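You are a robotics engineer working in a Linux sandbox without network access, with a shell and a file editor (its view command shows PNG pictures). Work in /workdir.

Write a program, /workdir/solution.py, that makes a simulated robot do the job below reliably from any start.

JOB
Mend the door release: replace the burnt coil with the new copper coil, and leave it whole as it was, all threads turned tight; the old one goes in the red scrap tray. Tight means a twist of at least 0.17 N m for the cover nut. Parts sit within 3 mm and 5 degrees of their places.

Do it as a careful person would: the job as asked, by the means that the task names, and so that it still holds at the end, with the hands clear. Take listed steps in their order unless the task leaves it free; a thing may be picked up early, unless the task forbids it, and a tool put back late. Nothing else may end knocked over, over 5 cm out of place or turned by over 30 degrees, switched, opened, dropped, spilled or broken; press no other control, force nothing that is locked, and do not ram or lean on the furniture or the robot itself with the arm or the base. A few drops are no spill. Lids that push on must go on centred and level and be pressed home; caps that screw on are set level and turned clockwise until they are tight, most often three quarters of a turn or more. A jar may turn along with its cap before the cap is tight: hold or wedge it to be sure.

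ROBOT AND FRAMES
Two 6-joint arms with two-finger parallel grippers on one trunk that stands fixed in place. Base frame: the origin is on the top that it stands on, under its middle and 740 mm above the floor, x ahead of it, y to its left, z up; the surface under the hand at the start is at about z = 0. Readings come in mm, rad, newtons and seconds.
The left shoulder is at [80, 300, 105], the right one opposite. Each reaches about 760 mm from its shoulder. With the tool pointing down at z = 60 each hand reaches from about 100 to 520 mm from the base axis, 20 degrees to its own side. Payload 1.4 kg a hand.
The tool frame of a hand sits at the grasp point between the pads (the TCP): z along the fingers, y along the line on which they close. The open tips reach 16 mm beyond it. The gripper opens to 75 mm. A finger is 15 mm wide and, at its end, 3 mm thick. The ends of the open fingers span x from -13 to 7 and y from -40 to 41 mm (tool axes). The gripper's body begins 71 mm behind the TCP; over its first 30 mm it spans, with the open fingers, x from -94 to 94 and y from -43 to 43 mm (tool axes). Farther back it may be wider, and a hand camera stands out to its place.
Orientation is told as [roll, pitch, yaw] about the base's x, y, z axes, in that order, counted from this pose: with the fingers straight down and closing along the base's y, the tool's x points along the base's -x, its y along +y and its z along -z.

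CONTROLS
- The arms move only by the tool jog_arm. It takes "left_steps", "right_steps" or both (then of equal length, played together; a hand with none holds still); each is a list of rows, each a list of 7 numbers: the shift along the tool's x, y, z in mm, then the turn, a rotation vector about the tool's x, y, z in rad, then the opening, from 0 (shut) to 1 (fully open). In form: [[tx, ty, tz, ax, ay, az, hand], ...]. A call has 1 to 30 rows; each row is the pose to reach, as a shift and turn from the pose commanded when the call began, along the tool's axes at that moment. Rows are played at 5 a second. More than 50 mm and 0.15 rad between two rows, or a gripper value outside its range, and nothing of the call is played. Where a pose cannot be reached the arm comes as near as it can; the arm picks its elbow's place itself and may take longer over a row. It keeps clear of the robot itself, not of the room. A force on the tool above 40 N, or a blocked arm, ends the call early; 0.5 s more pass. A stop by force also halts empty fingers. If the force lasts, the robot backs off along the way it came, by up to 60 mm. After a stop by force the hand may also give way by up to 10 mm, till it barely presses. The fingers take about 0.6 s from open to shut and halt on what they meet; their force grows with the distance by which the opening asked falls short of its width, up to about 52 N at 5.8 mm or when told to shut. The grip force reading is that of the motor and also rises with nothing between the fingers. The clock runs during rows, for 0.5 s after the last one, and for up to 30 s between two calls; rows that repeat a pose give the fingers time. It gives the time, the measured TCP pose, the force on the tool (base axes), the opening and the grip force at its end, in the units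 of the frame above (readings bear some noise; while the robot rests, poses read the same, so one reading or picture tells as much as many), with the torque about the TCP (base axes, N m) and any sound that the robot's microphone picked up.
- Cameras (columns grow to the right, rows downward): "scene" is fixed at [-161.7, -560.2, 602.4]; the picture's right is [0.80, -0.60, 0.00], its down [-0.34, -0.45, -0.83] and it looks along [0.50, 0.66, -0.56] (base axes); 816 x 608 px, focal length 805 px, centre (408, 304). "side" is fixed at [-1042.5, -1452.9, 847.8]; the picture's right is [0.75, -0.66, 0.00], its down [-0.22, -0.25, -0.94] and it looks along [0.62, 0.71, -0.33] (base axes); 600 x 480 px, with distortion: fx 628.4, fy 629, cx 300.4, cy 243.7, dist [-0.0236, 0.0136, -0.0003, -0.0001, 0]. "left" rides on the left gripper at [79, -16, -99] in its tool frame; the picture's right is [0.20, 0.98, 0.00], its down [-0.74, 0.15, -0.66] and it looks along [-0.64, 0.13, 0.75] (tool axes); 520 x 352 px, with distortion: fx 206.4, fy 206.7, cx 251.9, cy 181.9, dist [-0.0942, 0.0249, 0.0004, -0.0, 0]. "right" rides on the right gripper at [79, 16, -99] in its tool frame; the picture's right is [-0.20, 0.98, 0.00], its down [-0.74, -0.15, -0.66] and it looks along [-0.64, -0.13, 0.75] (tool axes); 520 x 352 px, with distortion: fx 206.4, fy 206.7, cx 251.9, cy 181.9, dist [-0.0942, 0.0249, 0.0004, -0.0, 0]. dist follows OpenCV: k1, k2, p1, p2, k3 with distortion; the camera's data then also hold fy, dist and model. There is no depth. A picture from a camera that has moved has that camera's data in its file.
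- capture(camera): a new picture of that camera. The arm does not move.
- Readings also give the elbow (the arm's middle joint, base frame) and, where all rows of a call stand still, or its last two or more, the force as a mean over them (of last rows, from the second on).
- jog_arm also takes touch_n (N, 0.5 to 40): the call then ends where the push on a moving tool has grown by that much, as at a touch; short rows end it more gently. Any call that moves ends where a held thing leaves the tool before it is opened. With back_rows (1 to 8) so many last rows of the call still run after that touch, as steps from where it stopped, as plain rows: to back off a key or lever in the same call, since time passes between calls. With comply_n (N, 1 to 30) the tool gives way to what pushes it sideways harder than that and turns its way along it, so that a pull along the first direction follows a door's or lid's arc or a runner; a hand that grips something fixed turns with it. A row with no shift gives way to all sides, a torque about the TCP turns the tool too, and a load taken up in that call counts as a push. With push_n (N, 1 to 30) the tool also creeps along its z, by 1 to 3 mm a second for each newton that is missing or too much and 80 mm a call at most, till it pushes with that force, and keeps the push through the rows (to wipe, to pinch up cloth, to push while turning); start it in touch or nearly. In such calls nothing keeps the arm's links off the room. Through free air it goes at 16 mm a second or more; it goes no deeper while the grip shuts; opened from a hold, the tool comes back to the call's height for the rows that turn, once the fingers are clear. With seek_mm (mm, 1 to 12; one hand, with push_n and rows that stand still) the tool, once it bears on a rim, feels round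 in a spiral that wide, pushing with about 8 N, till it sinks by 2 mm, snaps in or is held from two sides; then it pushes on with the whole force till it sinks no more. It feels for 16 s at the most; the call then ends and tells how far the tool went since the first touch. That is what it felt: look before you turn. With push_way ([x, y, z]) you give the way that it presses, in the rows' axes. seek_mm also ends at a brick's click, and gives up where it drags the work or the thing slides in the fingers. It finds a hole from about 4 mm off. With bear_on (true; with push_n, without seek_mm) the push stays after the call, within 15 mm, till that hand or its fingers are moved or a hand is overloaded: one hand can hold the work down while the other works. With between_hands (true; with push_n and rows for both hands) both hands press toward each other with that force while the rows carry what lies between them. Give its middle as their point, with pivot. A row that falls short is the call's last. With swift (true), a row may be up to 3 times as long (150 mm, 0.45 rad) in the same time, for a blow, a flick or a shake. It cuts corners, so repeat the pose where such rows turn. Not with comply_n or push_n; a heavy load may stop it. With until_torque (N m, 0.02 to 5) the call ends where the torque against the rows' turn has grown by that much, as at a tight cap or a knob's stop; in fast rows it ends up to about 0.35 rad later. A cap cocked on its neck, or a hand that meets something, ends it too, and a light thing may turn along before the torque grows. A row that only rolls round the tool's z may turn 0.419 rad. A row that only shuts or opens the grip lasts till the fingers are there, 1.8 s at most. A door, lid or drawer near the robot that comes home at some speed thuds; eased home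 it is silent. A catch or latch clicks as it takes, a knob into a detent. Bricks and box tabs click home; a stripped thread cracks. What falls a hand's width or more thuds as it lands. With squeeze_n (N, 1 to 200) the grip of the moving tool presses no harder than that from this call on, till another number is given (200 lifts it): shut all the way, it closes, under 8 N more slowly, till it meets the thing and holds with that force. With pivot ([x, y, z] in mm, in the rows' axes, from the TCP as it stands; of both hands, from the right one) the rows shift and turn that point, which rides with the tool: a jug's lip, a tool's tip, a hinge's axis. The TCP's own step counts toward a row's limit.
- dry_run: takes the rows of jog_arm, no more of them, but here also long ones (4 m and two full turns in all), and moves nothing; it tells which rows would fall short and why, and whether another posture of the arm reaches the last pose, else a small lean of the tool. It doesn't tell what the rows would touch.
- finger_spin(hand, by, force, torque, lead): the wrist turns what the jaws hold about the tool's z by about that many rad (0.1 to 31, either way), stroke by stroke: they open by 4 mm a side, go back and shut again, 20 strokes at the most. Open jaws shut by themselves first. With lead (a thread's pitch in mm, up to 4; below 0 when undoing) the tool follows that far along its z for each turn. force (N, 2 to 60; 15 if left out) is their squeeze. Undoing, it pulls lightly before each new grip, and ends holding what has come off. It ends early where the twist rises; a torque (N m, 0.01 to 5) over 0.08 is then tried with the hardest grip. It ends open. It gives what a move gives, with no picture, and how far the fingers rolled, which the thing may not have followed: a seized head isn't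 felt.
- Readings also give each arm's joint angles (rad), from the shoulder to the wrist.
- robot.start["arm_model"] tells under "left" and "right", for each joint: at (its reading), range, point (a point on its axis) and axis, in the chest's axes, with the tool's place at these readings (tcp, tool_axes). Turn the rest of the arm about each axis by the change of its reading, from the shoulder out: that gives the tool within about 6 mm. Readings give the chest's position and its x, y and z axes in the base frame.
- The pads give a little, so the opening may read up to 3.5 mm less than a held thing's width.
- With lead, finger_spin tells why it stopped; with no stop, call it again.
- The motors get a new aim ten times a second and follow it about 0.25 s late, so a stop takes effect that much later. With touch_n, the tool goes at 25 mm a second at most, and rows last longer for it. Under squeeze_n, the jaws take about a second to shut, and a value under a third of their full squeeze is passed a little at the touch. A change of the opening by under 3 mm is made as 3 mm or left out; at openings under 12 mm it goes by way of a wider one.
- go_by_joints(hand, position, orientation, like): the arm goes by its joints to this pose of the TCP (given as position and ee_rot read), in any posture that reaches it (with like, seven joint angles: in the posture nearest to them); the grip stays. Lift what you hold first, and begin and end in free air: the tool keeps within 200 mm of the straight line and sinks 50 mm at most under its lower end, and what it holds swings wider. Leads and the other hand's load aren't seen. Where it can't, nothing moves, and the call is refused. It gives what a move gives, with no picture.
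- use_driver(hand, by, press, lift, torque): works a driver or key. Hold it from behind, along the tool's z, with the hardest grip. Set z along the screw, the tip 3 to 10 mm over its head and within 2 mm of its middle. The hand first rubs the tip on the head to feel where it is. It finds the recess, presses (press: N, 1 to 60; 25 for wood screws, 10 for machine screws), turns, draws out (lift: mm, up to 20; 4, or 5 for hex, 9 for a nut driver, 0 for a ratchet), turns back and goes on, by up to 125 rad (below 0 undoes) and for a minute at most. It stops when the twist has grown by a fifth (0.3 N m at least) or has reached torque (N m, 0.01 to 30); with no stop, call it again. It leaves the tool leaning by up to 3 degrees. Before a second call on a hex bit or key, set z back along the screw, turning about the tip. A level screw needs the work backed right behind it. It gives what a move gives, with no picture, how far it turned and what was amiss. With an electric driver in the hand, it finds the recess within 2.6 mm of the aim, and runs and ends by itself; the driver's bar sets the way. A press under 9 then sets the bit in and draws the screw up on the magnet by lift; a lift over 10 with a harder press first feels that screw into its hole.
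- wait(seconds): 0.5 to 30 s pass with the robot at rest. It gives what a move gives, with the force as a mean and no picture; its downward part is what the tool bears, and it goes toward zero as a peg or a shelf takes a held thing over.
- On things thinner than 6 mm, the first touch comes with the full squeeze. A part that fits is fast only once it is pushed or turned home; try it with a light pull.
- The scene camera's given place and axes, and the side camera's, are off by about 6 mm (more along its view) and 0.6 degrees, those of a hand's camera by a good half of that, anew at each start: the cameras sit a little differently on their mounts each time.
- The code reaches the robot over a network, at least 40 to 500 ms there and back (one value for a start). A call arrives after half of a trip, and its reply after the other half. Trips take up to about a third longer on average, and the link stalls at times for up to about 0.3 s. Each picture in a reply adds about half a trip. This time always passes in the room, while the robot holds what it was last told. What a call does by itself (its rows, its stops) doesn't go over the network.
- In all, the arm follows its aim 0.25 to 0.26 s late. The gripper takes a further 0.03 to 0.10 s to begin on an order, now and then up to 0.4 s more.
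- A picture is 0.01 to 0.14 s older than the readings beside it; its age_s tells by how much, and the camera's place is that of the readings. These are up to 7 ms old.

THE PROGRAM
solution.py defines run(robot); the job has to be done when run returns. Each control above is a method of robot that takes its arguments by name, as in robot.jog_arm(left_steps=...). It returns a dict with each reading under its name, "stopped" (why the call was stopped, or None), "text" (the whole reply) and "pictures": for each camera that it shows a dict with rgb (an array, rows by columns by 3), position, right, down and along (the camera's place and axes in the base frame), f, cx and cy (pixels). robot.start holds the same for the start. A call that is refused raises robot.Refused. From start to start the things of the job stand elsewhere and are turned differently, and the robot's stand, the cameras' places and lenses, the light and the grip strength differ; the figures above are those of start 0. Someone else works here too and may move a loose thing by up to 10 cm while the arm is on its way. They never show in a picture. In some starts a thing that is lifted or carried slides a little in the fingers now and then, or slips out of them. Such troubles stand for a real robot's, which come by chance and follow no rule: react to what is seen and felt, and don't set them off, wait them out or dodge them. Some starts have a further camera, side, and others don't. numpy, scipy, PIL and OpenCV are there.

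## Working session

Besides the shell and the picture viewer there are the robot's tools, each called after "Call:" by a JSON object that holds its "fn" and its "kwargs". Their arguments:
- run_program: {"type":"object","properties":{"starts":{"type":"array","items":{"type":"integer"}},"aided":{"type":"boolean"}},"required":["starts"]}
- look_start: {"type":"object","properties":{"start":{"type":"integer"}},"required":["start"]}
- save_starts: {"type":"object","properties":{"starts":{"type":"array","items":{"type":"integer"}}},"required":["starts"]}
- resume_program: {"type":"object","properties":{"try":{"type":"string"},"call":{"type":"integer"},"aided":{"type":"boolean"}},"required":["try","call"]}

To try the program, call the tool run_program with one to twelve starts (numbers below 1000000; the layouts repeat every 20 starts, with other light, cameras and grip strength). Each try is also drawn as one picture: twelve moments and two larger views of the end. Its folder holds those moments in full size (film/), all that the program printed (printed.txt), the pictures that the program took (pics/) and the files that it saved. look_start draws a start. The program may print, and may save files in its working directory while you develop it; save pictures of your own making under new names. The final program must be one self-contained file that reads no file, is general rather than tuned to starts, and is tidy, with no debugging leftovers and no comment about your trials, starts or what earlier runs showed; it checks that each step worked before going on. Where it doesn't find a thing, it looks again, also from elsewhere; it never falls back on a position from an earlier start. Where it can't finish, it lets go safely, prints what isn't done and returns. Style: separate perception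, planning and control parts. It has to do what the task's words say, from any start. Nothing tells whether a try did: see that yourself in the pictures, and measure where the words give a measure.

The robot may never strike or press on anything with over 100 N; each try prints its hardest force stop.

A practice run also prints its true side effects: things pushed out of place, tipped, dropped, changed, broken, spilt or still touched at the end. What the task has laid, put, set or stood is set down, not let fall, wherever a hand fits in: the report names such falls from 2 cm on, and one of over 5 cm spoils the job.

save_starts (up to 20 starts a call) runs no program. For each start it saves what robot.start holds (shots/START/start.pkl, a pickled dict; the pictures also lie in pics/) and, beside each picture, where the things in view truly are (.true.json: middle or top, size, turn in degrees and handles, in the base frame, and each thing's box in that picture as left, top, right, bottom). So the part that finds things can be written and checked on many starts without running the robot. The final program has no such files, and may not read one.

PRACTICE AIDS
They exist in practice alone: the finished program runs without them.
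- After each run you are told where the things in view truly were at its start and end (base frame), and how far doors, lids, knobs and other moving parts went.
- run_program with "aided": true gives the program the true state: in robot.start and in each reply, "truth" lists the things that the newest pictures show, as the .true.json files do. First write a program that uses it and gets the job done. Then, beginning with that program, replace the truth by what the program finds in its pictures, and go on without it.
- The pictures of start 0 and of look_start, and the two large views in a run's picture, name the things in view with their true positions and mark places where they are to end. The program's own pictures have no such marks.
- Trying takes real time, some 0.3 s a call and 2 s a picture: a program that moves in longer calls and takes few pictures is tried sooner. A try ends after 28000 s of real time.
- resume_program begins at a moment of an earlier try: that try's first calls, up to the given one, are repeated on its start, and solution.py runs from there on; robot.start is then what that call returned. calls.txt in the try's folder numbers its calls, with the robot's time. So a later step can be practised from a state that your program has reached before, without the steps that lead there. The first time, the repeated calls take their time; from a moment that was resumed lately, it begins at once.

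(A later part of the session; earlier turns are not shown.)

```bash
cd /workdir; cat src/4_planning.py
```

```text
# ------------------------------------------------------------------------------------------------
# Planning
# ------------------------------------------------------------------------------------------------

JAW_ROOM, TIGHT_JAW_ROOM = 21.0, 10.0
MOST_STRAIN, HEMMED_IN, DRAG = 5.0, 9.0, 30.0
WORK_ZONE = (level(y=-30), np.array([36.0, 94.0]))
LOOKOUTS = ((-30, 220), (70, 220), (-30, 0), (70, 0), (-30, -220), (70, -220))
LEAFLET_FOOT, LEAFLET_SLOPE = BOARD_X[1] + 10, 2.0
ROBOT_FEET = ((0, 0, 50), (60, 300, 45), (60, -300, 45))
# The camera and the fingers' root in the hand frame, and how near each may come to the arm's base.
HAND_BULK, BASE_ROOM = ((-95, 0, 65), (20, 0, 40)), (102, 160)


class Chain:
    """The kinematics of one arm, from the robot's frame to the hand frame."""

    MARGIN, LEAST_ELBOW = 0.03, 0.55

    def __init__(self, model, chest):
        self.joints = [i for i, (low, high) in enumerate(model['range']) if high > low]
        self.home, limits, points, axes = (np.array(model[key], float)[self.joints]
                                           for key in ('at', 'range', 'point', 'axis'))
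        self.low, self.high = limits[:, 0] + self.MARGIN, limits[:, 1] - self.MARGIN
        self.low[2] = self.LEAST_ELBOW
        self.points, self.axes = points + chest, axes / np.linalg.norm(axes, axis=1)[:, None]
        self.end = pose(np.add(model['tcp'], chest),
                        nearest_rotation(np.transpose(model['tool_axes']) * TOOL_SIGNS))

    def forward(self, q):
        """The hand's pose and its Jacobian."""
        turned, shifted, axes, points = np.eye(3), np.zeros(3), [], []
        for axis, point, angle in zip(self.axes, self.points, q - self.home):
            axes.append(turned @ axis)
            points.append(turned @ point + shifted)
            turned = turned @ rotation(axis * angle)
            shifted = points[-1] - turned @ point
        hand = pose(shifted, turned) @ self.end
        return hand, np.vstack([np.cross(axes, hand[:3, 3] - points).T, np.transpose(axes)])

    def azimuth(self, position):
        return np.arctan2(position[1] - self.points[0, 1], position[0] - self.points[0, 0])

    def limits(self, offset):
        """The range of readings within which joints that are off by `offset` stay free."""
        return self.low - np.minimum(offset, 0), self.high - np.maximum(offset, 0)

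    def solve(self, goal, q=None, offset=0.0, slack=0.0):
        """Joint readings for a pose. At a joint's end the hand keeps its position and leans."""
        if q is None:
            q, azimuth = self.home.copy(), self.azimuth(goal[:3, 3])
            q[0], q[5] = self.axes[0, 2] * azimuth, self.axes[5, 2] * wrap(heading(goal) - azimuth)
        low, high = self.limits(offset) + np.array([[-slack], [slack]])
        scale = np.repeat([1.0, 10.0], 3)
        q = np.clip(q, low, high)
        for _ in range(30):
            hand, jacobian = self.forward(q + offset)
            error = scale * np.r_[goal[:3, 3] - hand[:3, 3],
                                  rotation_vector(goal[:3, :3] @ hand[:3, :3].T)]
            free = np.ones(6, bool)
            while True:
                step = np.linalg.lstsq(jacobian * scale[:, None] * free, error, 1e-9)[0]
                blocked = free & (((q >= high) & (step > 0)) | ((q <= low) & (step < 0)))
                if not blocked.any():
                    break
                free &= ~blocked
            size = np.abs(step).max()
            q = np.clip(q + step * min(1, 0.3 / (size + 1e-12)), low, high)
            if size < 1e-4:
                break
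        return q


def envelope(opening, held=None):
    """Points on the underside of a hand and of the part that it holds, in the hand frame."""
    points = [np.c_[grid(spaced(-110, 94, 25), spaced(-50, 50, 25)), np.full(50, 71.0)]]
    for height in spaced(0, 80, 8):
        xs, outer = spaced(-7, 6 + 1.15 * height, 9), opening / 2 + 3 + 0.3 * height
        section = grid(xs, (-outer, -opening / 2, opening / 2, outer))
        points.append(np.c_[section, np.full(len(section), height - 16)])
    if held is not None:
        points.append(transform(held.pose, held.outline))
    return np.vstack(points)


class Terrain:
    """The heights of all that a hand has to keep above."""

    def __init__(self, world, arm, *besides):
        shapes = [(np.eye(4), [solid.corners for solid in world.bench])]
        for part in world.standing(*besides) + world.astray(*besides):
            into = inverse(level(*part.pose[:2, 3], 0, heading(part.pose)))
            shapes.append((into, [transform(into @ part.pose, solid.corners) for solid in part.solids]))
        self.blocks = [(into, np.array([corners.min(0) for corners in bodies]),
                        np.array([corners.max(0) for corners in bodies])) for into, bodies in shapes]
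        feet = np.array(ROBOT_FEET, float)
        self.blocks.append((arm.eye.bench, feet - feet[:, 2:],
                            np.c_[feet[:, :2] + feet[:, 2:], np.full(len(feet), 130)]))

    def tops(self, points, aside):
        """For each point, the height of every block that comes within `aside` of it, else -inf."""
        columns = []
        for into, low, high in self.blocks:
            local = transform(into, points)[:, None, :2]
            over = ((local > low[:, :2] - aside) & (local < high[:, :2] + aside)).all(2)
            columns.append(np.where(over, high[:, 2], -np.inf))
        return np.hstack(columns)

    def perches(self, places):
        """The places above these at which something could lie on top of something else."""
        return [[*place[:2], height] for place, tops in zip(places, self.tops(places, 25))
                for height in np.unique(12 * np.round((tops - 8) / 12) + 8)
                if BOARD_TOP < height < STUD_TOP]

    def intrusion(self, points, aside, above):
        """How far the points have to rise to keep these gaps to everything."""
        leaflet = (points[:, 0] + aside - LEAFLET_FOOT) * LEAFLET_SLOPE
        return (np.maximum(self.tops(points, aside).max(1) + above, leaflet) - points[:, 2]).max()


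def between(arm, start, goal, step):
    """Hand poses on a straight line, turning the way round that the wrist can."""
    ends = []
    for frame in (start, goal):
        yaw = heading(frame)
        lean = rotation_vector(rotation([0, 0, -yaw]) @ frame[:3, :3])
        ends.append(np.r_[frame[:3, 3], lean, wrap(yaw - arm.azimuth(frame))])
    change = ends[1] - ends[0]
    count = int(max(np.linalg.norm(change[:3]) / step, np.linalg.norm(change[3:]) / 0.125,
                    abs(wrap(heading(goal) - heading(start))) / 0.125)) + 1
    frames = []
    for values in np.linspace(*ends, count + 1):
        yaw = arm.azimuth(level(*values[:3])) + values[6]
        frames.append(pose(values[:3], rotation([0, 0, yaw]) @ rotation(values[3:6])))
    return frames


def plan_route(world, arm, goal, opening):
    """Poses that draw the hand clear and take it, no higher than needed, to just short of `goal`."""
    terrain, points = Terrain(world, arm), envelope(opening, arm.held)

    def shortfall(frame):
        return max(0, terrain.intrusion(transform(frame, points), 13, 14))

    start, goal = (arm.backed(frame, min(shortfall(frame), 45)) for frame in (arm.pose, goal))
    frames = between(arm, start, goal, 22)
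    heights = np.array([frame[2, 3] for frame in frames])
    needed = heights + [shortfall(frame) for frame in frames]
    apart = np.abs(np.subtract.outer(*[np.arange(len(frames))] * 2))
    floor = (needed - 18 * np.maximum(apart - 1, 0)).max(1)
    floor[[0, -1]] = np.maximum(needed[[0, -1]], floor[[0, -1]] - 12)
    frames = [raised(frame, height) for frame, height in zip(frames, floor - heights)]
    return between(arm, arm.pose, start, 10)[1:] + between(arm, start, frames[0], 10)[1:] + frames


def strain(arm, frame):
    """How awkward a pose is for an arm: about the degrees and mm by which it falls short."""
    q = arm.solve(frame)
    error = untwist(inverse(frame) @ arm.eye.hand(q))
    low, high = arm.chain.limits(arm.eye.offset)
    near_end = np.maximum(0, 1 - np.minimum(q - low, high - q) / [0.1, 0.1, 0.3, 0.15, 0.1, 0.1])
    to_base = transform(arm.chain.forward(q)[0], HAND_BULK) - arm.chain.points[0]
    cramped = max(0, *(BASE_ROOM - np.linalg.norm(to_base, axis=1)))
    return (np.linalg.norm(error[:3]) + np.degrees(np.linalg.norm(error[3:]))
            + near_end @ [1, 1, 3, 0.5, 1, 4] + 0.1 * abs(q[5]) + cramped / 4)


def grips(part):
    """The hand poses, in its own frame, in which a part has to be held to be fitted."""
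    return [level(z=part.grip, yaw=yaw)
            for yaw in np.arange(0, 2 * np.pi - 0.01, np.pi / (6 if part.is_round else 1))]


def rescue_grips(part, frame):
    """The hand poses, in its own frame, in which a part can be taken up however it lies."""
    up = frame[2, :3]
    if part.is_round:
        angles = np.arctan2(up[1], up[0]) + np.arange(6) * np.pi / 6
        axes = np.c_[np.cos(angles), np.sin(angles), np.zeros(6)]
    else:
        axes = np.eye(3)[part.extent < 60]
    frames = []
    for y, share in itertools.product([*axes, *-axes], (0, -0.5, 0.5, -1, 1)):
        if abs(y @ up) < 0.72:
            z = rotation(share * part.lean * y) @ (up - (y @ up) * y) / np.sqrt(1 - (y @ up) ** 2)
            frames.append(pose(part.middle + 13 * z, np.c_[np.cross(y, z), y, z]))
    return frames


def righting(part, held):
    """How to lean a hand that holds a part at this pose, to leave it as near upright as it can stay.

    Returns the lean, and a cost for what is then left to do and for how far the part tips.
    """
    options = []
    for face in part.faces(held[2, :3]):
        turn = aligning(held[:3, :3] @ face, UP)
        needed = np.linalg.norm(turn) + 1e-9
        lean = min(needed, part.lean + 0.28 * abs(turn[0]) / needed)
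        scant = rotation(turn * max(lean - 0.2, 0) / needed) @ held[:3, :3]
        if np.allclose(part.falls_to(scant[2]), face, atol=0.1):
            options.append((pose(np.zeros(3), rotation(turn * lean / needed)),
                            8 * np.arccos(face[2]) + 4 * (needed - lean)))
    return min(options, key=lambda option: option[1])


def grip_choices(part, frame):
    """The grips on a part that lies at `frame`, each with a cost if it cannot be fitted from it."""
    choices = [(grip, 0.0) for grip in grips(part) if tilt(frame) < 0.6]
    if part.place != 'mounted':
        choices += [(grip, MOST_STRAIN + 1 + tilt(grip) + tilt(frame @ grip)
                     + righting(part, inverse(grip))[1]) for grip in rescue_grips(part, frame)]
    return sorted(choices, key=lambda choice: choice[1])


def well_held(part):
    return (tilt(part.pose) < 0.07 and abs(part.pose[1, 1]) > 0.9 and abs(part.pose[0, 3]) < 7
            and abs(part.pose[2, 3] + part.grip) < 5)


def overlaps(points, frame, half):
    return (np.abs(transform(inverse(frame), points)[:, :2]) < half).all(1).any()


def in_the_way(part):
    """Whether a part lies on the release or hard by it."""
    return (part.place == 'loose' and part.seat is not None
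            and overlaps(transform(part.pose, part.outline), WORK_ZONE[0], WORK_ZONE[1] + 15))


def crowding(world, arm, part, hand, opening):
    """A cost for the fingers' lack of room at a part; over HEMMED_IN, they would meet something."""
    terrain, points = Terrain(world, arm, part), transform(hand, envelope(opening))
    intrusions = np.array([terrain.intrusion(points, aside, 1.0) for aside in (10, 4, 0, -3)])
    return np.clip(intrusions / 3, 0, 1) @ [1, 2, 12, 20]


def grip_strain(world, arm, part, frame, grip, room=JAW_ROOM):
    """The strain of holding a part that lies at `frame`, more if the fingers lack room."""
    hand = frame @ grip
    cost = strain(arm, hand)
    if (part.seat is not None and np.linalg.norm(frame[:3, 3] - part.seat[:3, 3]) < 8
            and tilt(hand) < 0.2):
        return cost + 0.3 * strain(arm, raised(hand, part.hover + 10))
    return cost + crowding(world, arm, part, hand, min(part.width(grip) + room, 75))


def plan_pick(world, arms, part, targets=()):
    """The best (strain, arm, grip, opening) for taking a part, on to one of `targets` if given."""
    best = (np.inf,)
    for (grip, extra), arm, room in itertools.product(grip_choices(part, part.pose), arms,
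                                                      (JAW_ROOM, TIGHT_JAW_ROOM)):
        cost = extra + 0.4 * arm.resting + 3.5 * (room < JAW_ROOM)
        if cost < best[0]:
            cost += grip_strain(world, arm, part, part.pose, grip, room)
            cost += 3 * sum(np.allclose(hand[:3, :3], (part.pose @ grip)[:3, :3], atol=0.3)
                            for other, hand in part.failed_grips if other is arm)
            if targets and not extra:
                kept = level(z=part.grip) if part.is_round else grip
                cost += min(grip_strain(world, arm, part, target, kept) for target in targets)
            if cost < best[0]:
                best = cost, arm, grip, min(part.width(grip) + room, 75)
    return best


def retaking_strain(world, takers, part, frame):
    """By how much the best grip on a part that lies at `frame` is worse than it could be."""
    choices, best = grip_choices(part, frame), np.inf
    for (grip, extra), arm in itertools.product(choices, takers):
        if extra < best:
            best = min(best, extra + grip_strain(world, arm, part, frame, grip))
    return best - choices[0][1]


def plan_parking(world, arm, part, takers=()):
    """A free place on the board near the hand for the held part, which `takers` can reach too."""
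    here, grip = transform(arm.pose, part.centre)[:2], inverse(part.pose)
    lying = level(yaw=heading(arm.pose)) @ righting(part, part.pose)[0] @ part.pose
    lying = part.lowered(level(*-transform(lying, part.middle)) @ lying, BOARD_TOP)
    fallen = part.resting(lying, BOARD_TOP)
    board = np.transpose([BOARD_X, BOARD_Y]) + [[8], [-8]]
    others = [(level(*other.centre, heading(other.pose)),
               (other.extent[:2] if tilt(other.pose) < 0.3 else other.extent.max()) / 2
               + 26 * (other is world.coil))
              for other in world.standing() if other.place == 'loose']
    squaring = wrap(np.arange(4) * np.pi / 2 - np.arctan2(lying[1, 0], lying[0, 0]))
    turns = np.r_[np.arange(-3, 5) * np.pi / 4, squaring[np.abs(np.sin(4 * squaring)) > 0.2]]
    choices = [(np.linalg.norm(spot - here) / 120 + abs(turn) + 6 * (gap < 22), spot, turn, gap)
               for spot in grid(spaced(*BOARD_X, 12), spaced(*BOARD_Y, 12))
               for turn in turns for gap in (22, 8)]
    best, tried = (np.inf, None), set()
    for cost, spot, turn, gap in sorted(choices, key=lambda choice: choice[0]):
        if cost > best[0]:
            break
        placing, cell = level(*spot, 0, turn), (turn, *spot // (24 + 48 * (len(tried) > 300)))
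        points = transform(placing @ lying, part.outline)
        if (cell in tried or ((points[:, :2] < board[0]) | (points[:, :2] > board[1])).any()
                or overlaps(points, WORK_ZONE[0], WORK_ZONE[1] + 22)
                or any(overlaps(points, zone, half + gap) for zone, half in others)):
            continue
        tried.add(cell)
        cost += grip_strain(world, arm, part, placing @ lying, grip)
        if takers and cost < best[0]:
            cost += retaking_strain(world, takers, part, placing @ fallen)
        best = min(best, (cost, placing @ lying), key=lambda option: option[0])
    if best[1] is None:
        raise Unfinished(f'there is no room to put the {part.name} down')
    return best[1]


def plan_drag(world, arms, part):
    """An arm, its pose with the shut fingertips on top of a part, and the way to draw that clear."""
    terrain, points = Terrain(world, arms[0], part), transform(part.pose, part.outline)

    def hindrance(way):
        end = part.centre + DRAG * way
        off_board = not (BOARD_X[0] < end[0] < BOARD_X[1] and BOARD_Y[0] < end[1] < BOARD_Y[1])
        blocked = sum((terrain.tops(points + run * way, aside).max(1) > points[:, 2] + 1).mean()
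                      for run in np.linspace(10, DRAG, 3) for aside in (0, 8, 16))
        return blocked + off_board + np.linalg.norm(end[:2] - [-60, part.centre[1]]) / 1000

    way = min((rotation([0, 0, yaw])[:, 0] for yaw in np.arange(12) * np.pi / 6), key=hindrance)
    top = part.centre + UP * (part.extent / 2 / (np.abs(part.pose[2, :3]) + 1e-9)).min()
    options = [(arm, level(*top - UP * FINGER[0, 0], yaw))
               for arm in arms for yaw in np.arange(12) * np.pi / 6]
    arm, hand = min(options, key=lambda option: strain(*option) + crowding(world, option[0], part,
                                                                           option[1], 0))
    return arm, hand, way


def plan_turning(arms, nut):
    """The arm that can turn a nut farthest in one stroke, with the stroke's lowest and highest yaw."""
    options = []
    for arm in arms:
        position = nut.seat[:3, 3] + [0, 0, nut.grip + 6]
        yaws = arm.azimuth(level(*position)) + np.arange(-2.1, 2.11, 0.05)
        costs = np.array([strain(arm, level(*position, yaw)) for yaw in yaws])
        low = high = costs.argmin()
        limit = costs.min() + 1.5
        while low > 0 and costs[low - 1] < limit:
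            low -= 1
        while high < len(yaws) - 1 and costs[high + 1] < limit:
            high += 1
        cost = costs[low:high + 1].mean() - (yaws[high] - yaws[low]) + 0.2 * arm.resting
        options.append((cost, arm, yaws[low], yaws[high]))
    return min(options, key=lambda option: option[0])[1:]


def plan_lookouts(part):
    """The spots above which to look for a part, nearest to where it was last seen first."""
    if part.pose is None:
        return np.array(LOOKOUTS, float)
    last = part.centre[:2]
    return [last, *sorted(np.array(LOOKOUTS, float), key=lambda spot: np.linalg.norm(spot - last))]


def plan_view(arms, point, yaws=(0, -0.8, 0.8, -1.6, 1.6)):
    """An arm and a hand pose at `point` from which its camera looks down on the bench below."""
    options = [(arm, level(*point, yaw)) for arm in arms for yaw in yaws]
    return min(options, key=lambda option: strain(*option) + 3 * abs(heading(option[1]))
               + 0.03 * np.linalg.norm(option[0].shoulder[:2] - point[:2]))


def search_places(around, reach):
    """A grid of places near a spot, on the board and on the mat."""
    spots = grid(np.arange(BOARD_X[0] - 62, BOARD_X[1] + 30, 42),
                 np.arange(BOARD_Y[0] - 20, BOARD_Y[1] + 60, 42))
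    spots = spots[np.linalg.norm(spots - around[:2], axis=1) < reach]
    on_board = ((spots > (BOARD_X[0], BOARD_Y[0])) & (spots < (BOARD_X[1], BOARD_Y[1]))).all(1)
    return np.c_[spots, np.where(on_board, BOARD_TOP, 0.0)]
```

```bash
cd /workdir; cat src/5_control.py
```

```text
# ------------------------------------------------------------------------------------------------
# Control
# ------------------------------------------------------------------------------------------------

class Arm:
    """One arm: it follows poses on the bench, leading each joint by what its friction holds back."""

    FRICTION = np.array([[6, 22, 18, 19, 17, 15], [-7, -28, -21, -23, -19, -17]]) / 1000
    SPREAD = np.array([0.01, 0.02, 0.02, 0.018, 0.018, 0.035])
    SLACK = 0.4
    LEAST_TRAVEL = np.array([0.012, 0.02, 0.02, 0.02, 0.02, 0.02])

    def __init__(self, robot, side):
        start = robot.start
        self.robot, self.side = robot, side
        self.chain = Chain(start['arm_model'][side], np.array(start['chest position']))
        self._read(start)
        self.command, self.jaws = self.reading, self.opening
        self.lead, self.local_lead, self.approached = self.FRICTION.copy(), None, np.inf
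        shot = start['pictures'][side]
        camera = pose(shot['position'],
                      nearest_rotation(np.transpose([shot['right'], shot['down'], shot['along']])))
        self.eye = Eye(self.chain, inverse(self.reading) @ camera, self.q)
        self.held, self.grasp, self.resting, self.adrift = None, 0.0, False, False

    @property
    def pose(self):
        return self.eye.hand(self.q)

    @property
    def has_dropped(self):
        return self.held is not None and self.jaws == 0 and self.opening < self.grasp - 3

    @property
    def shoulder(self):
        return transform(inverse(self.eye.bench), self.chain.points[0])

    def azimuth(self, frame):
        offset = frame[:3, 3] - self.shoulder
        return np.arctan2(offset[1], offset[0])

    def solve(self, frame, q=None):
        return self.chain.solve(self.eye.bench @ frame, q, self.eye.offset + self.eye.play)

    def backed(self, frame, distance):
        """A pose drawn back along the fingers, or straight up if they hold a part."""
        return raised(frame, distance) if self.held else frame @ level(z=distance)

    def capture(self):
        return Picture(self.robot.capture(camera=self.side)['pictures'][self.side])

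    def follow(self, frames, jaws=None):
        """Moves through hand poses in free air and rests at the last."""
        self._track(self._joint_path(frames), self.lead, 0.2, jaws)

    def line(self, goal):
        self.follow(between(self, self.pose, goal, 10)[1:])

    def work(self, frames, **options):
        """Moves through hand poses while in contact. Returns whether a torque stopped it."""
        return self._track(self._joint_path(frames), self.lead, 0.0, **options)

    def approach(self, goal, point):
        """Comes down to `goal` with every joint moving; repeated there, it gets more exact.

        `point` is the point of the hand frame that is to be exact if the hand has to lean.
        """
        end = self.solve(goal, self.q)
        miss = transform(goal, point) - transform(self.eye.hand(end), point)
        goal = level(*miss) @ goal
        end = self.solve(goal, end)
        start = self.backed(goal, 15)
        back = self.solve(start, end) - end
        jacobian = self.chain.forward(end)[1]
        offsetting = np.array([1, 0, 0, 0, -np.sign(jacobian[:3, 0] @ jacobian[:3, 4]), 1])
        back = np.sign(back + 0.008 * offsetting) * np.maximum(np.abs(back), self.LEAST_TRAVEL)
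        back = np.clip(end + back, *self.chain.limits(self.eye.offset)) - end
        if np.abs(end - self.approached).max() > 0.15:
            self.local_lead = self.lead.copy()
        self.approached = end
        path = self._joint_path(between(self, self.pose, start, 10)[1:-1])
        self._track(path + [end + back * share for share in (1, 1, 0.7, 0.4, 0.15, 0)],
                    self.local_lead, 0.5)

    def press(self, depth):
        """Goes on straight down from an approach, with the joints' lead as it stands."""
        lead = self.chain.solve(self.command, self.q, slack=self.SLACK) - self.q
        lead = np.clip(lead, self.FRICTION[1] - self.SPREAD, self.FRICTION[0] + self.SPREAD)
        path = self._joint_path(between(self, self.pose, raised(self.pose, -depth), 3)[1:])
        self._play([q + lead for q in path + [path[-1]] * 2], self.jaws)

    def rub(self, centre, radius):
        """Spirals out from a pose and back to it, so that a part that bears on a rim finds its way."""
        radii = np.r_[np.linspace(0.3, 1, 12), np.ones(12), 0.5, 0] * radius
        self.work([level(r * np.cos(0.7 * k), r * np.sin(0.7 * k)) @ centre
                   for k, r in enumerate(radii)])

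    def set_jaws(self, opening, squeeze=None):
        """Lets the arm stop pressing, then moves the fingers."""
        options = {} if squeeze is None else {'squeeze_n': squeeze}
        self._play([self.q] * 4, [self.jaws] + [opening] * 3, **options)

    def let_go(self):
        self.held = None
        self.set_jaws(min(self.opening + JAW_ROOM, 75))

    def _joint_path(self, frames):
        path = [self.q]
        for frame in frames:
            path.append(self.solve(frame, path[-1]))
        return path[1:]

    def _track(self, path, lead, gain, jaws=None, **options):
        """Follows joint readings with a `lead` for each way, which it corrects by the final miss."""
        last, run, commands = self.q.copy(), np.zeros(6), []
        for q in path:
            change = np.where(np.abs(q - last) > 0.002, q - last, 0)
            last, run = last + change, np.where(change * run < 0, 0, run) + change
            commands.append(q + np.select([run > 0, run < 0], lead))
        stopped = self._play(commands + [commands[-1]] * 2, self.jaws if jaws is None else jaws,
                             **options)
        miss = np.clip(path[-1] - self.q, -0.02, 0.02)
        lead += gain * miss * np.array([run > 0.009, run < -0.009])
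        np.clip(lead, self.FRICTION - self.SPREAD, self.FRICTION + self.SPREAD, out=lead)
        return stopped

    def _play(self, commands, jaws, **options):
        """Sends joint aims as rows. Returns whether a torque stopped them."""
        if self.adrift:
            self._anchor()
        steps, last = [], self.chain.solve(self.command, self.q, slack=self.SLACK)
        for q, opening in zip(commands, np.broadcast_to(jaws, len(commands))):
            steps += [(frame, opening) for frame in self._rows(last, q)]
            last = q
        while steps:
            rows = []
            for frame, opening in steps[:30]:
                motion = untwist(inverse(self.command) @ frame)
                if np.linalg.norm(motion[3:]) > 2.6:
                    break
                rows.append([*(motion * np.tile(TOOL_SIGNS, 2)).tolist(), float(opening) / 75])
            reply = self.robot.jog_arm(**{self.side + '_steps': rows}, **options)
            (self.command, self.jaws), steps = steps[len(rows) - 1], steps[len(rows):]
            self._read(reply)
            if self._interrupted(reply):
                return True
        return False

    def _rows(self, start, end):
        """Hand poses that lead the joints evenly from `start` to `end`, each within a row's limits."""
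        for count in itertools.count(1):
            frames = [self.chain.forward(q)[0] for q in np.linspace(start, end, count + 1)]
            motions = [untwist(inverse(a) @ b) for a, b in zip(frames, frames[1:])]
            if (np.linalg.norm(np.reshape(motions, (-1, 2, 3)), axis=2) < (45, 0.147)).all():
                return frames[1:]

    def _interrupted(self, reply):
        stopped, fell_short = reply['stopped'] or '', 'out of reach' in reply['text']
        if 'commanded pose is now the measured' in stopped:
            self.command, self.adrift = self.reading, False
        elif stopped or fell_short:
            self._anchor()
        if 'torque grew' in stopped:
            return True
        if self.has_dropped:
            raise Setback(f'the {self.held.name} slipped out of the {self.side} hand')
        if stopped or fell_short:
            raise Setback(stopped or f'the {self.side} arm fell short of a pose')
        return False

    def _anchor(self):
        """Commands the pose where the arm is, as its aim is not known once a call is cut short."""
        self.command, self.adrift = self.reading, False
        try:
            self._read(self.robot.go_by_joints(hand=self.side, **self.posture))
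        except self.robot.Refused:
            self.adrift = True

    def _read(self, reply):
        position, angles, joints = (reply[f'{self.side}_{name}']
                                    for name in ('position', 'ee_rot', 'joint angles'))
        self.posture = {'position': position, 'orientation': angles, 'like': joints}
        roll, pitch, yaw = (rotation(turn) for turn in np.diag(angles))
        self.reading = pose(position, yaw @ pitch @ roll)
        self.opening = reply[self.side + '_grip_width']
        self.q = self.chain.solve(self.reading, np.array(joints)[self.chain.joints], slack=self.SLACK)
```

```bash
cd /workdir; cat src/6_job.py
```

```text
# ------------------------------------------------------------------------------------------------
# The job
# ------------------------------------------------------------------------------------------------

TIGHT_TORQUE = 0.23
HOVER = 8.0


class Job:
    """The steps of the repair. Each checks its result and can be taken up again after a setback."""

    def __init__(self, robot):
        self.robot, self.world = robot, World()
        self.arms = [Arm(robot, side) for side in ('left', 'right')]
        self.active = None
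        self.turns = {nut: 0.0 for nut in self.world.nuts}

    def steps(self):
        world = self.world
        scrap = ('put the burnt coil in the scrap tray', self.scrap, world.burnt)
        return [*((f'find the release from the {arm.side}', self.survey, arm) for arm in self.arms),
                *((f'find the {part.name}', self.find, part) for part in (world.tray, world.coil)),
                *(('take a cover nut off', self.remove_nut, nut) for nut in world.nuts),
                *((f'take the {part.name} off', self.set_aside, part)
                  for part in (world.cover, world.bar)),
                scrap,
                *((f'fit the {part.name}', self.install, part)
                  for part in (world.coil, world.bar, world.cover)),
                *(('screw a cover nut on tight', self.fasten_nut, nut) for nut in world.nuts),
                ('see that the burnt coil is still in the tray', *scrap[1:])]

    def persist(self, step, subject, attempts=10):
        for attempt in range(attempts):
            try:
                if attempt:
                    self.recover()
                    self.tidy()
                return step(subject)
            except Setback as setback:
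                print(f'Trying again: {setback}.')
        raise Unfinished('it went wrong too often')

    def recover(self):
        """Writes off a part that has left the hand, and lifts the hand clear."""
        arm = self.active
        if arm.has_dropped:
            arm.held.lose(arm.pose @ arm.held.pose)
            arm.held = None
        if not arm.held and arm.jaws == 0:
            arm.let_go()
        self.travel(arm, arm.pose)

    def tidy(self):
        """Empties the hands, finds all that has gone astray and clears the release of it."""
        for part in self.world.held():
            self.park(part)
            part.lose(part.pose)
        if self.active.eye.misses > 1:
            self.rest(self.active)
            for arm in self.arms:
                self.survey(arm)
        for part in self.world.parts:
            if part.pose is not None:
                self.find(part)
        for part in self.world.parts:
            if in_the_way(part):
                self.set_aside(part)

    # Moving and looking

    def use(self, arm):
        for other in self.arms:
            if other is not arm and not other.resting:
                self.rest(other)
        self.active, arm.resting = arm, False

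    def rest(self, arm):
        self.active = arm
        self.travel(arm, self.own_side(arm, 270, 330, 150), 75)
        arm.resting = True

    @staticmethod
    def own_side(arm, x, y, z):
        """A level pose given in the robot's frame, with y toward the arm's own side."""
        return inverse(arm.eye.bench) @ level(x, y if arm.side == 'left' else -y, z)

    def travel(self, arm, goal, jaws=None):
        jaws = arm.jaws if jaws is None else jaws
        if arm.eye.bench_found:
            route = plan_route(self.world, arm, goal, max(jaws, arm.opening))
        else:
            route = between(arm, arm.pose, goal, 22)[1:]
        arm.follow(route, jaws)

    def look(self, arm, *wanted):
        """Takes a picture and updates the hand and the things in it. Returns it with their fits.

        A loose part that has moved, or a `wanted` one that is not to be seen, is a setback.
        """
        picture = arm.capture()
        layers = arm.eye.observe(picture, arm.q, arm.opening, self.world)
        if layers is None:
            raise Setback(f'the {arm.side} hand does not make out the bench')
        for part in self.world.standing():
            layer, before = layers[part], part.centre
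            least = GOOD_FIT if part in wanted else POOR_FIT * (layer.sought > 20)
            if part.place == 'loose' and layer.found < least * (layer.sought - 5):
                if part in wanted:
                    part.lose(part.pose)
                if tilt(part.pose) < 0.01:
                    self.spot(arm, picture, part, before, 150)
                if part.place == 'unknown' or np.linalg.norm(part.centre - before) > 6:
                    raise Setback(f'the {part.name} is not where it was')
        return picture, layers

    def look_from(self, arm, frame, *wanted):
        self.use(arm)
        self.travel(arm, frame, 75)
        return self.look(arm, *wanted)[0]

    def survey(self, arm):
        self.use(arm)
        arm.eye.forget_bench()
        for x, y in ((265, 30), (230, 90), (290, -20)):
            self.travel(arm, self.own_side(arm, x, y, 165), 75)
            picture = arm.capture()
            if (arm.eye.calibrate(picture, arm.opening)
                    and arm.eye.find_bench(picture, arm.q, arm.opening, self.world)):
                break
        else:
            raise Unfinished('the release is not to be seen')
        for part in (self.world.tray, self.world.coil):
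            if part.place == 'unknown':
                self.spot(arm, picture, part, np.zeros(2), np.inf)
        nearer = arm.shoulder[:2] * max(0, 1 - 380 / np.linalg.norm(arm.shoulder[:2]))
        for yaw in (-0.9, 0.9):
            self.look_from(arm, level(*nearer, 125, arm.azimuth(np.eye(4)) + yaw))

    def view(self, arm, picture, part):
        return arm.eye.view(picture, arm.q, arm.opening, self.world, part)

    def spot(self, arm, picture, part, around, reach):
        """Searches one picture for a part that stands on its foot."""
        sighting = locate_upright(self.view(arm, picture, part), part, search_places(around, reach))
        if sighting and sighting.sure:
            part.lay(part.same_way_round(sighting.pose), doubt=3)

    def find(self, part):
        """Looks from one place after another for a part whose whereabouts are unknown."""
        if part.place != 'unknown':
            return
        for spot in plan_lookouts(part):
            arm, frame = plan_view(self.arms, (*spot, 135))
            picture = self.look_from(arm, frame)
            if part.pose is None or part is self.world.tray:
                self.spot(arm, picture, part, spot, np.inf)
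            else:
                self.seek_fallen(arm, self.view(arm, picture, part), part, spot)
            if part.place != 'unknown':
                return
        raise Unfinished(f'the {part.name} is nowhere to be seen')

    def seek_fallen(self, arm, far, part, spot):
        """Searches a view for a part that may lie in any way, and looks again from either side."""
        terrain, last = Terrain(self.world, arm, part), part.pose
        sighting = locate([far], part, search_places(spot, 150), terrain, [last])
        if not sighting or sighting.quality < POOR_FIT or sighting.evidence < 10:
            return
        part.lay(sighting.pose, sighting.flat, doubt=4)
        views, centre, yaw = [far], part.centre, heading(arm.pose)
        try:
            for side in (-1, 1):
                arm, closer = plan_view(self.arms, centre + 50 * UP, (yaw + side, yaw + 1.6 * side))
                views.insert(0, self.view(arm, self.look_from(arm, closer), part))
        finally:
            part.lose(last)
        sighting = locate(views, part, search_places(centre, 45), terrain, [sighting.pose])
        if sighting.sure:
            part.lay(part.same_way_round(sighting.pose), sighting.flat)

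    def settle(self, arm, part, goal, points, tolerance):
        """Approaches `goal()` till the pictures show the hand's `points` where they belong."""
        for attempt in range(8):
            arm.approach(goal(), points().mean(0))
            self.look(arm, part)
            miss = transform(arm.pose, points()) - transform(goal(), points())
            if (np.linalg.norm(miss[:, :2], axis=1).max() < tolerance + 0.22 * attempt
                    and abs(miss[:, 2].mean()) < 2.2 + 0.2 * attempt):
                return
            if attempt and miss[:, 2].mean() > 8:
                break
        raise Setback(f'the {arm.side} hand does not settle at the {part.name}')

    # Taking and placing

    def pick(self, part, arm, grip, opening):
        has_room = crowding(self.world, arm, part, part.pose @ grip, opening) < HEMMED_IN
        if part.place == 'loose' and part.drags + 3 * has_room <= len(part.failed_grips):
            self.drag(part)
            raise Setback(f'the {part.name} had to be drawn clear')
        self.use(arm)
        try:
            self.travel(arm, part.pose @ grip, opening)
        except Setback:
            part.failed_grips.append((arm, part.pose @ grip))
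            raise
        self.look(arm, part)
        pads = np.array([[-20.0, 0, 0], [20.0, 0, 0]])
        part.failed_grips.append((arm, part.pose @ grip))
        self.settle(arm, part, lambda: part.pose @ grip, lambda: pads, 2.0)
        self.shut(arm, part)
        part.failed_grips, part.drags = [], 0
        self.take_over(arm, part, inverse(arm.pose) @ part.pose)
        self.travel(arm, arm.pose)
        self.look(arm)

    def drag(self, part):
        """Presses the shut fingertips on a part and draws it to where they have more room."""
        arm, hand, way = plan_drag(self.world, self.arms, part)
        part.drags += 1
        self.use(arm)
        self.travel(arm, hand, 0)
        self.settle(arm, part, lambda: raised(hand, 4), lambda: np.zeros((1, 3)), 2.0)
        arm.press(10)
        part.lose(level(*DRAG * way) @ part.pose)
        arm.work([level(*way * run - 6 * UP) @ hand for run in spaced(0, DRAG + 4, 4)])
        arm.line(raised(arm.pose, 15))

    @staticmethod
    def shut(arm, part):
        arm.set_jaws(0, part.squeeze)
        arm.grasp = arm.opening
        if not -4 < arm.opening - part.width(inverse(part.pose) @ arm.pose) < 3:
            if part.place == 'loose':
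                part.lose(part.pose)
            raise Setback(f'the jaws do not have the {part.name} squarely')

    @staticmethod
    def take_over(arm, part, frame):
        """Notes a part as held at about `frame`; the jaws have centred and squared it."""
        frame = part.squared(frame)
        part.believe('held', frame, in_axes(frame, variance(1.5, 0.4, 0.8, 0.012, 0.02, 0.012)),
                     in_axes(frame, variance(0.3, 0.05, 0.2, 0.002, 0.005, 0.002)), arm)
        arm.held = part

    def fetch(self, part, targets, arms=None):
        """Gets a part into a hand that can take it to one of `targets()`, setting it down on the way
        to right it or to change hands if need be. Returns that arm and the best target."""
        arms = arms or self.arms
        for _ in range(9):
            self.find(part)
            cost, *choice = plan_pick(self.world, arms, part, targets())
            if cost > MOST_STRAIN:
                _, *choice = plan_pick(self.world, self.arms, part)
            self.pick(part, *choice)
            arm = part.holder
            cost, target = min(((grip_strain(self.world, arm, part, target, inverse(part.pose)), target)
                                for target in targets()), key=lambda option: option[0])
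            if arm in arms and cost < MOST_STRAIN and well_held(part):
                return arm, target
            handing_over = well_held(part) and cost >= MOST_STRAIN
            self.park(part, [other for other in arms if other is not arm or not handing_over])
        raise Unfinished(f'neither hand can take the {part.name} to its place')

    def park(self, part, takers=()):
        arm = part.holder
        target = plan_parking(self.world, arm, part, takers)
        self.travel(arm, target @ inverse(part.pose))
        self.look(arm)
        arm.line(raised(target, HOVER) @ inverse(part.pose))
        self.put_down(arm, part, target)

    def put_down(self, arm, part, target):
        """Lowers a part that hovers over `target` till it touches, lets go and sees where it is.

        If the target is tilted, the part tips over on to its next face."""
        arm.press(HOVER + 5)
        self.look(arm)
        frame, flat = arm.pose @ part.pose, tilt(target) < 0.1
        part.lay(part.resting(frame, target[2, 3]) if flat else frame, flat)
        arm.let_go()
        self.travel(arm, arm.pose)
        if flat:
            self.look(arm, part)
        else:
            part.lose(part.pose)
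            self.find(part)

    def insert(self, arm, part, target):
        """Brings the held part over its seat and pushes till it has passed the studs' ends or the
        pocket's rim, feeling about if it does not."""
        reach = min(part.extent[0] / 2, STUD_Y) * (not part.is_round)
        keys = np.array([[-reach, 0, 0], [reach, 0, 0]]) + [0, 0, 38.0 * (part is self.world.cover)]
        self.travel(arm, raised(target, part.hover) @ inverse(part.pose))
        self.look(arm)
        for radius in (2.2, 3.0, 3.0, 4.0):
            if not well_held(part):
                raise Setback(f'the {part.name} has slid in the fingers')
            self.settle(arm, part, lambda: raised(target, part.hover) @ inverse(part.pose),
                        lambda: transform(part.pose, keys), 0.9)
            arm.press(self.height(arm, part) - part.catch + 7)
            self.look(arm)
            if self.height(arm, part) > part.catch - 2:
                arm.rub(raised(target, part.catch - 5) @ inverse(part.pose), radius)
                self.look(arm)
            if self.height(arm, part) < part.catch - 2:
                return
        raise Setback(f'the {part.name} does not go in')

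    @staticmethod
    def height(arm, part):
        """How far above its seat the held part is."""
        return (arm.pose @ part.pose)[2, 3] - part.seat[2, 3]

    # Steps

    def set_aside(self, part):
        if part.place == 'mounted' or in_the_way(part):
            self.pick(part, *plan_pick(self.world, self.arms, part)[1:])
            self.park(part)

    def scrap(self, part):
        tray = self.world.tray
        if self.world.in_tray(part):
            self.look_from(*plan_view(self.arms, tray.centre + [0, 0, 60]), tray, part)
        else:
            arm, target = self.fetch(part, lambda: [tray.pose @ level(z=TRAY_FLOOR, yaw=yaw)
                                                    for yaw in np.arange(4) * np.pi / 2])
            inside = inverse(tray.pose) @ target
            self.travel(arm, target @ inverse(part.pose))
            self.look(arm, tray)
            self.settle(arm, tray, lambda: raised(tray.pose @ inside, HOVER) @ inverse(part.pose),
                        lambda: part.centre[None], 2.0)
            self.put_down(arm, part, tray.pose @ inside)
        if not self.world.in_tray(part):
            raise Setback('the burnt coil is not in the tray')

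    def install(self, part):
        arm, target = self.fetch(part, lambda: [part.seat @ level(yaw=turn) for turn in part.turns])
        self.insert(arm, part, target)
        for extra in (5, 10, 16):
            arm.press(self.height(arm, part) + extra)
            self.look(arm)
            if self.height(arm, part) < 2:
                break
        least = SURE_FIT if self.height(arm, part) < 3 else 0.7
        part.mount()
        arm.let_go()
        self.travel(arm, arm.pose)
        if self.look(arm)[1][part].quality < least:
            part.lose(part.pose)
            raise Setback(f'the {part.name} is not down on its seat')

    # Nuts

    def grip_nut(self, arm, nut, yaw):
        """Turns the open hand back round a nut on its stud, centres it there and shuts it."""
        def goal():
            return level(*nut.pose[:3, 3] + [0, 0, nut.grip], yaw)

        if np.linalg.norm(arm.pose[:3, 3] - goal()[:3, 3]) > 10:
            self.travel(arm, goal(), nut.extent[1] + JAW_ROOM)
        else:
            arm.line(goal())
        self.look(arm)
        if (np.abs(arm.pose[:3, 3] - goal()[:3, 3]) > 2.5).any():
            self.settle(arm, nut, goal, lambda: np.zeros((1, 3)), 2.5)
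        self.shut(arm, nut)

    def turn_nut(self, arm, nut, angle, step=0.12, sink=0.0, **options):
        """Turns the gripped nut, anticlockwise if positive. Returns whether a torque stopped it."""
        start, count = arm.pose, int(abs(angle) / step) + 1
        stopped = arm.work([level(*nut.pose[:2, 3], start[2, 3] - sink + PITCH * turn / (2 * np.pi),
                                  heading(start) + turn)
                            for turn in np.linspace(0, angle, count + 1)[1:]], **options)
        turned = (angle + wrap(heading(arm.pose) - heading(start) - angle)) / (2 * np.pi)
        self.turns[nut] += turned
        nut.pose = raised(nut.pose, PITCH * turned)
        return stopped

    @staticmethod
    def comes_away(arm):
        """Pulls lightly on the gripped nut. Returns whether it is off its thread."""
        start = arm.pose
        arm.work([raised(start, 4.5), raised(start, 9)])
        return arm.pose[2, 3] - start[2, 3] > 5

    def remove_nut(self, nut):
        if nut.place != 'mounted':
            return
        arm, low, high = plan_turning(self.arms, nut)
        self.use(arm)
        while self.turns[nut] < 14:
            self.grip_nut(arm, nut, low)
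            in_hand = level(z=(inverse(arm.pose) @ nut.pose)[2, 3])
            self.turn_nut(arm, nut, high - low)
            if self.turns[nut] > 4 and self.comes_away(arm):
                self.take_over(arm, nut, in_hand)
                self.park(nut)
                return
            arm.let_go()
        raise Unfinished('a cover nut does not come off')

    def start_nut(self, arm, nut, low):
        """Sets a nut on its stud and turns it till its thread holds."""
        arm, target = self.fetch(nut, lambda: [nut.seat @ level(yaw=turn) for turn in nut.turns], [arm])
        self.insert(arm, nut, target)
        in_hand, before = nut.pose, self.turns[nut]
        nut.mount(self.height(arm, nut))
        arm.held = None
        self.turn_nut(arm, nut, -((heading(arm.pose) - low) % (2 * np.pi)), sink=4)
        if self.comes_away(arm):
            self.turns[nut] = before
            self.take_over(arm, nut, in_hand)
            raise Setback('the nut has not caught its thread')
        arm.let_go()

    def fasten_nut(self, nut):
        arm, low, high = plan_turning(self.arms, nut)
        if nut.place != 'mounted':
            self.start_nut(arm, nut, low)
        self.use(arm)
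        stops = 0
        while stops < 2:
            if self.turns[nut] < -4:
                raise Unfinished('a cover nut does not get tight')
            free_run = 2 * np.pi * (self.turns[nut] - 0.8)
            span = min(high - low, max(free_run, 1.3))
            self.grip_nut(arm, nut, high)
            stopped = self.turn_nut(arm, nut, -span, 0.12 if free_run > 1.3 else 0.05,
                                    until_torque=TIGHT_TORQUE)
            arm.let_go()
            stops = stops + 1 if stopped else 0
        self.travel(arm, arm.pose)
        self.look(arm)
        if nut.pose[2, 3] > nut.seat[2, 3] + 3 and self.turns[nut] > 2:
            self.remove_nut(nut)
            raise Setback('a cover nut has jammed above the cover')

    def withdraw(self):
        """Sets down what a hand still holds and takes both hands away."""
        for arm in self.arms:
            for _ in range(3):
                try:
                    if not arm.resting:
                        self.active = arm
                        self.recover()
                        if arm.held:
                            self.park(arm.held)
                        self.rest(arm)
                except (Setback, Unfinished, self.robot.Refused) as trouble:
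                    print(f'While withdrawing: {trouble}.')


def run(robot):
    job = Job(robot)
    steps = job.steps()
    for number, (name, step, subject) in enumerate(steps):
        try:
            job.persist(step, subject)
        except (Unfinished, robot.Refused) as trouble:
            print(f'Stopped: {trouble}. Not done: ' + '; '.join(left[0] for left in steps[number:]))
            break
        print(f'Done: {name}.')
    job.withdraw()
```

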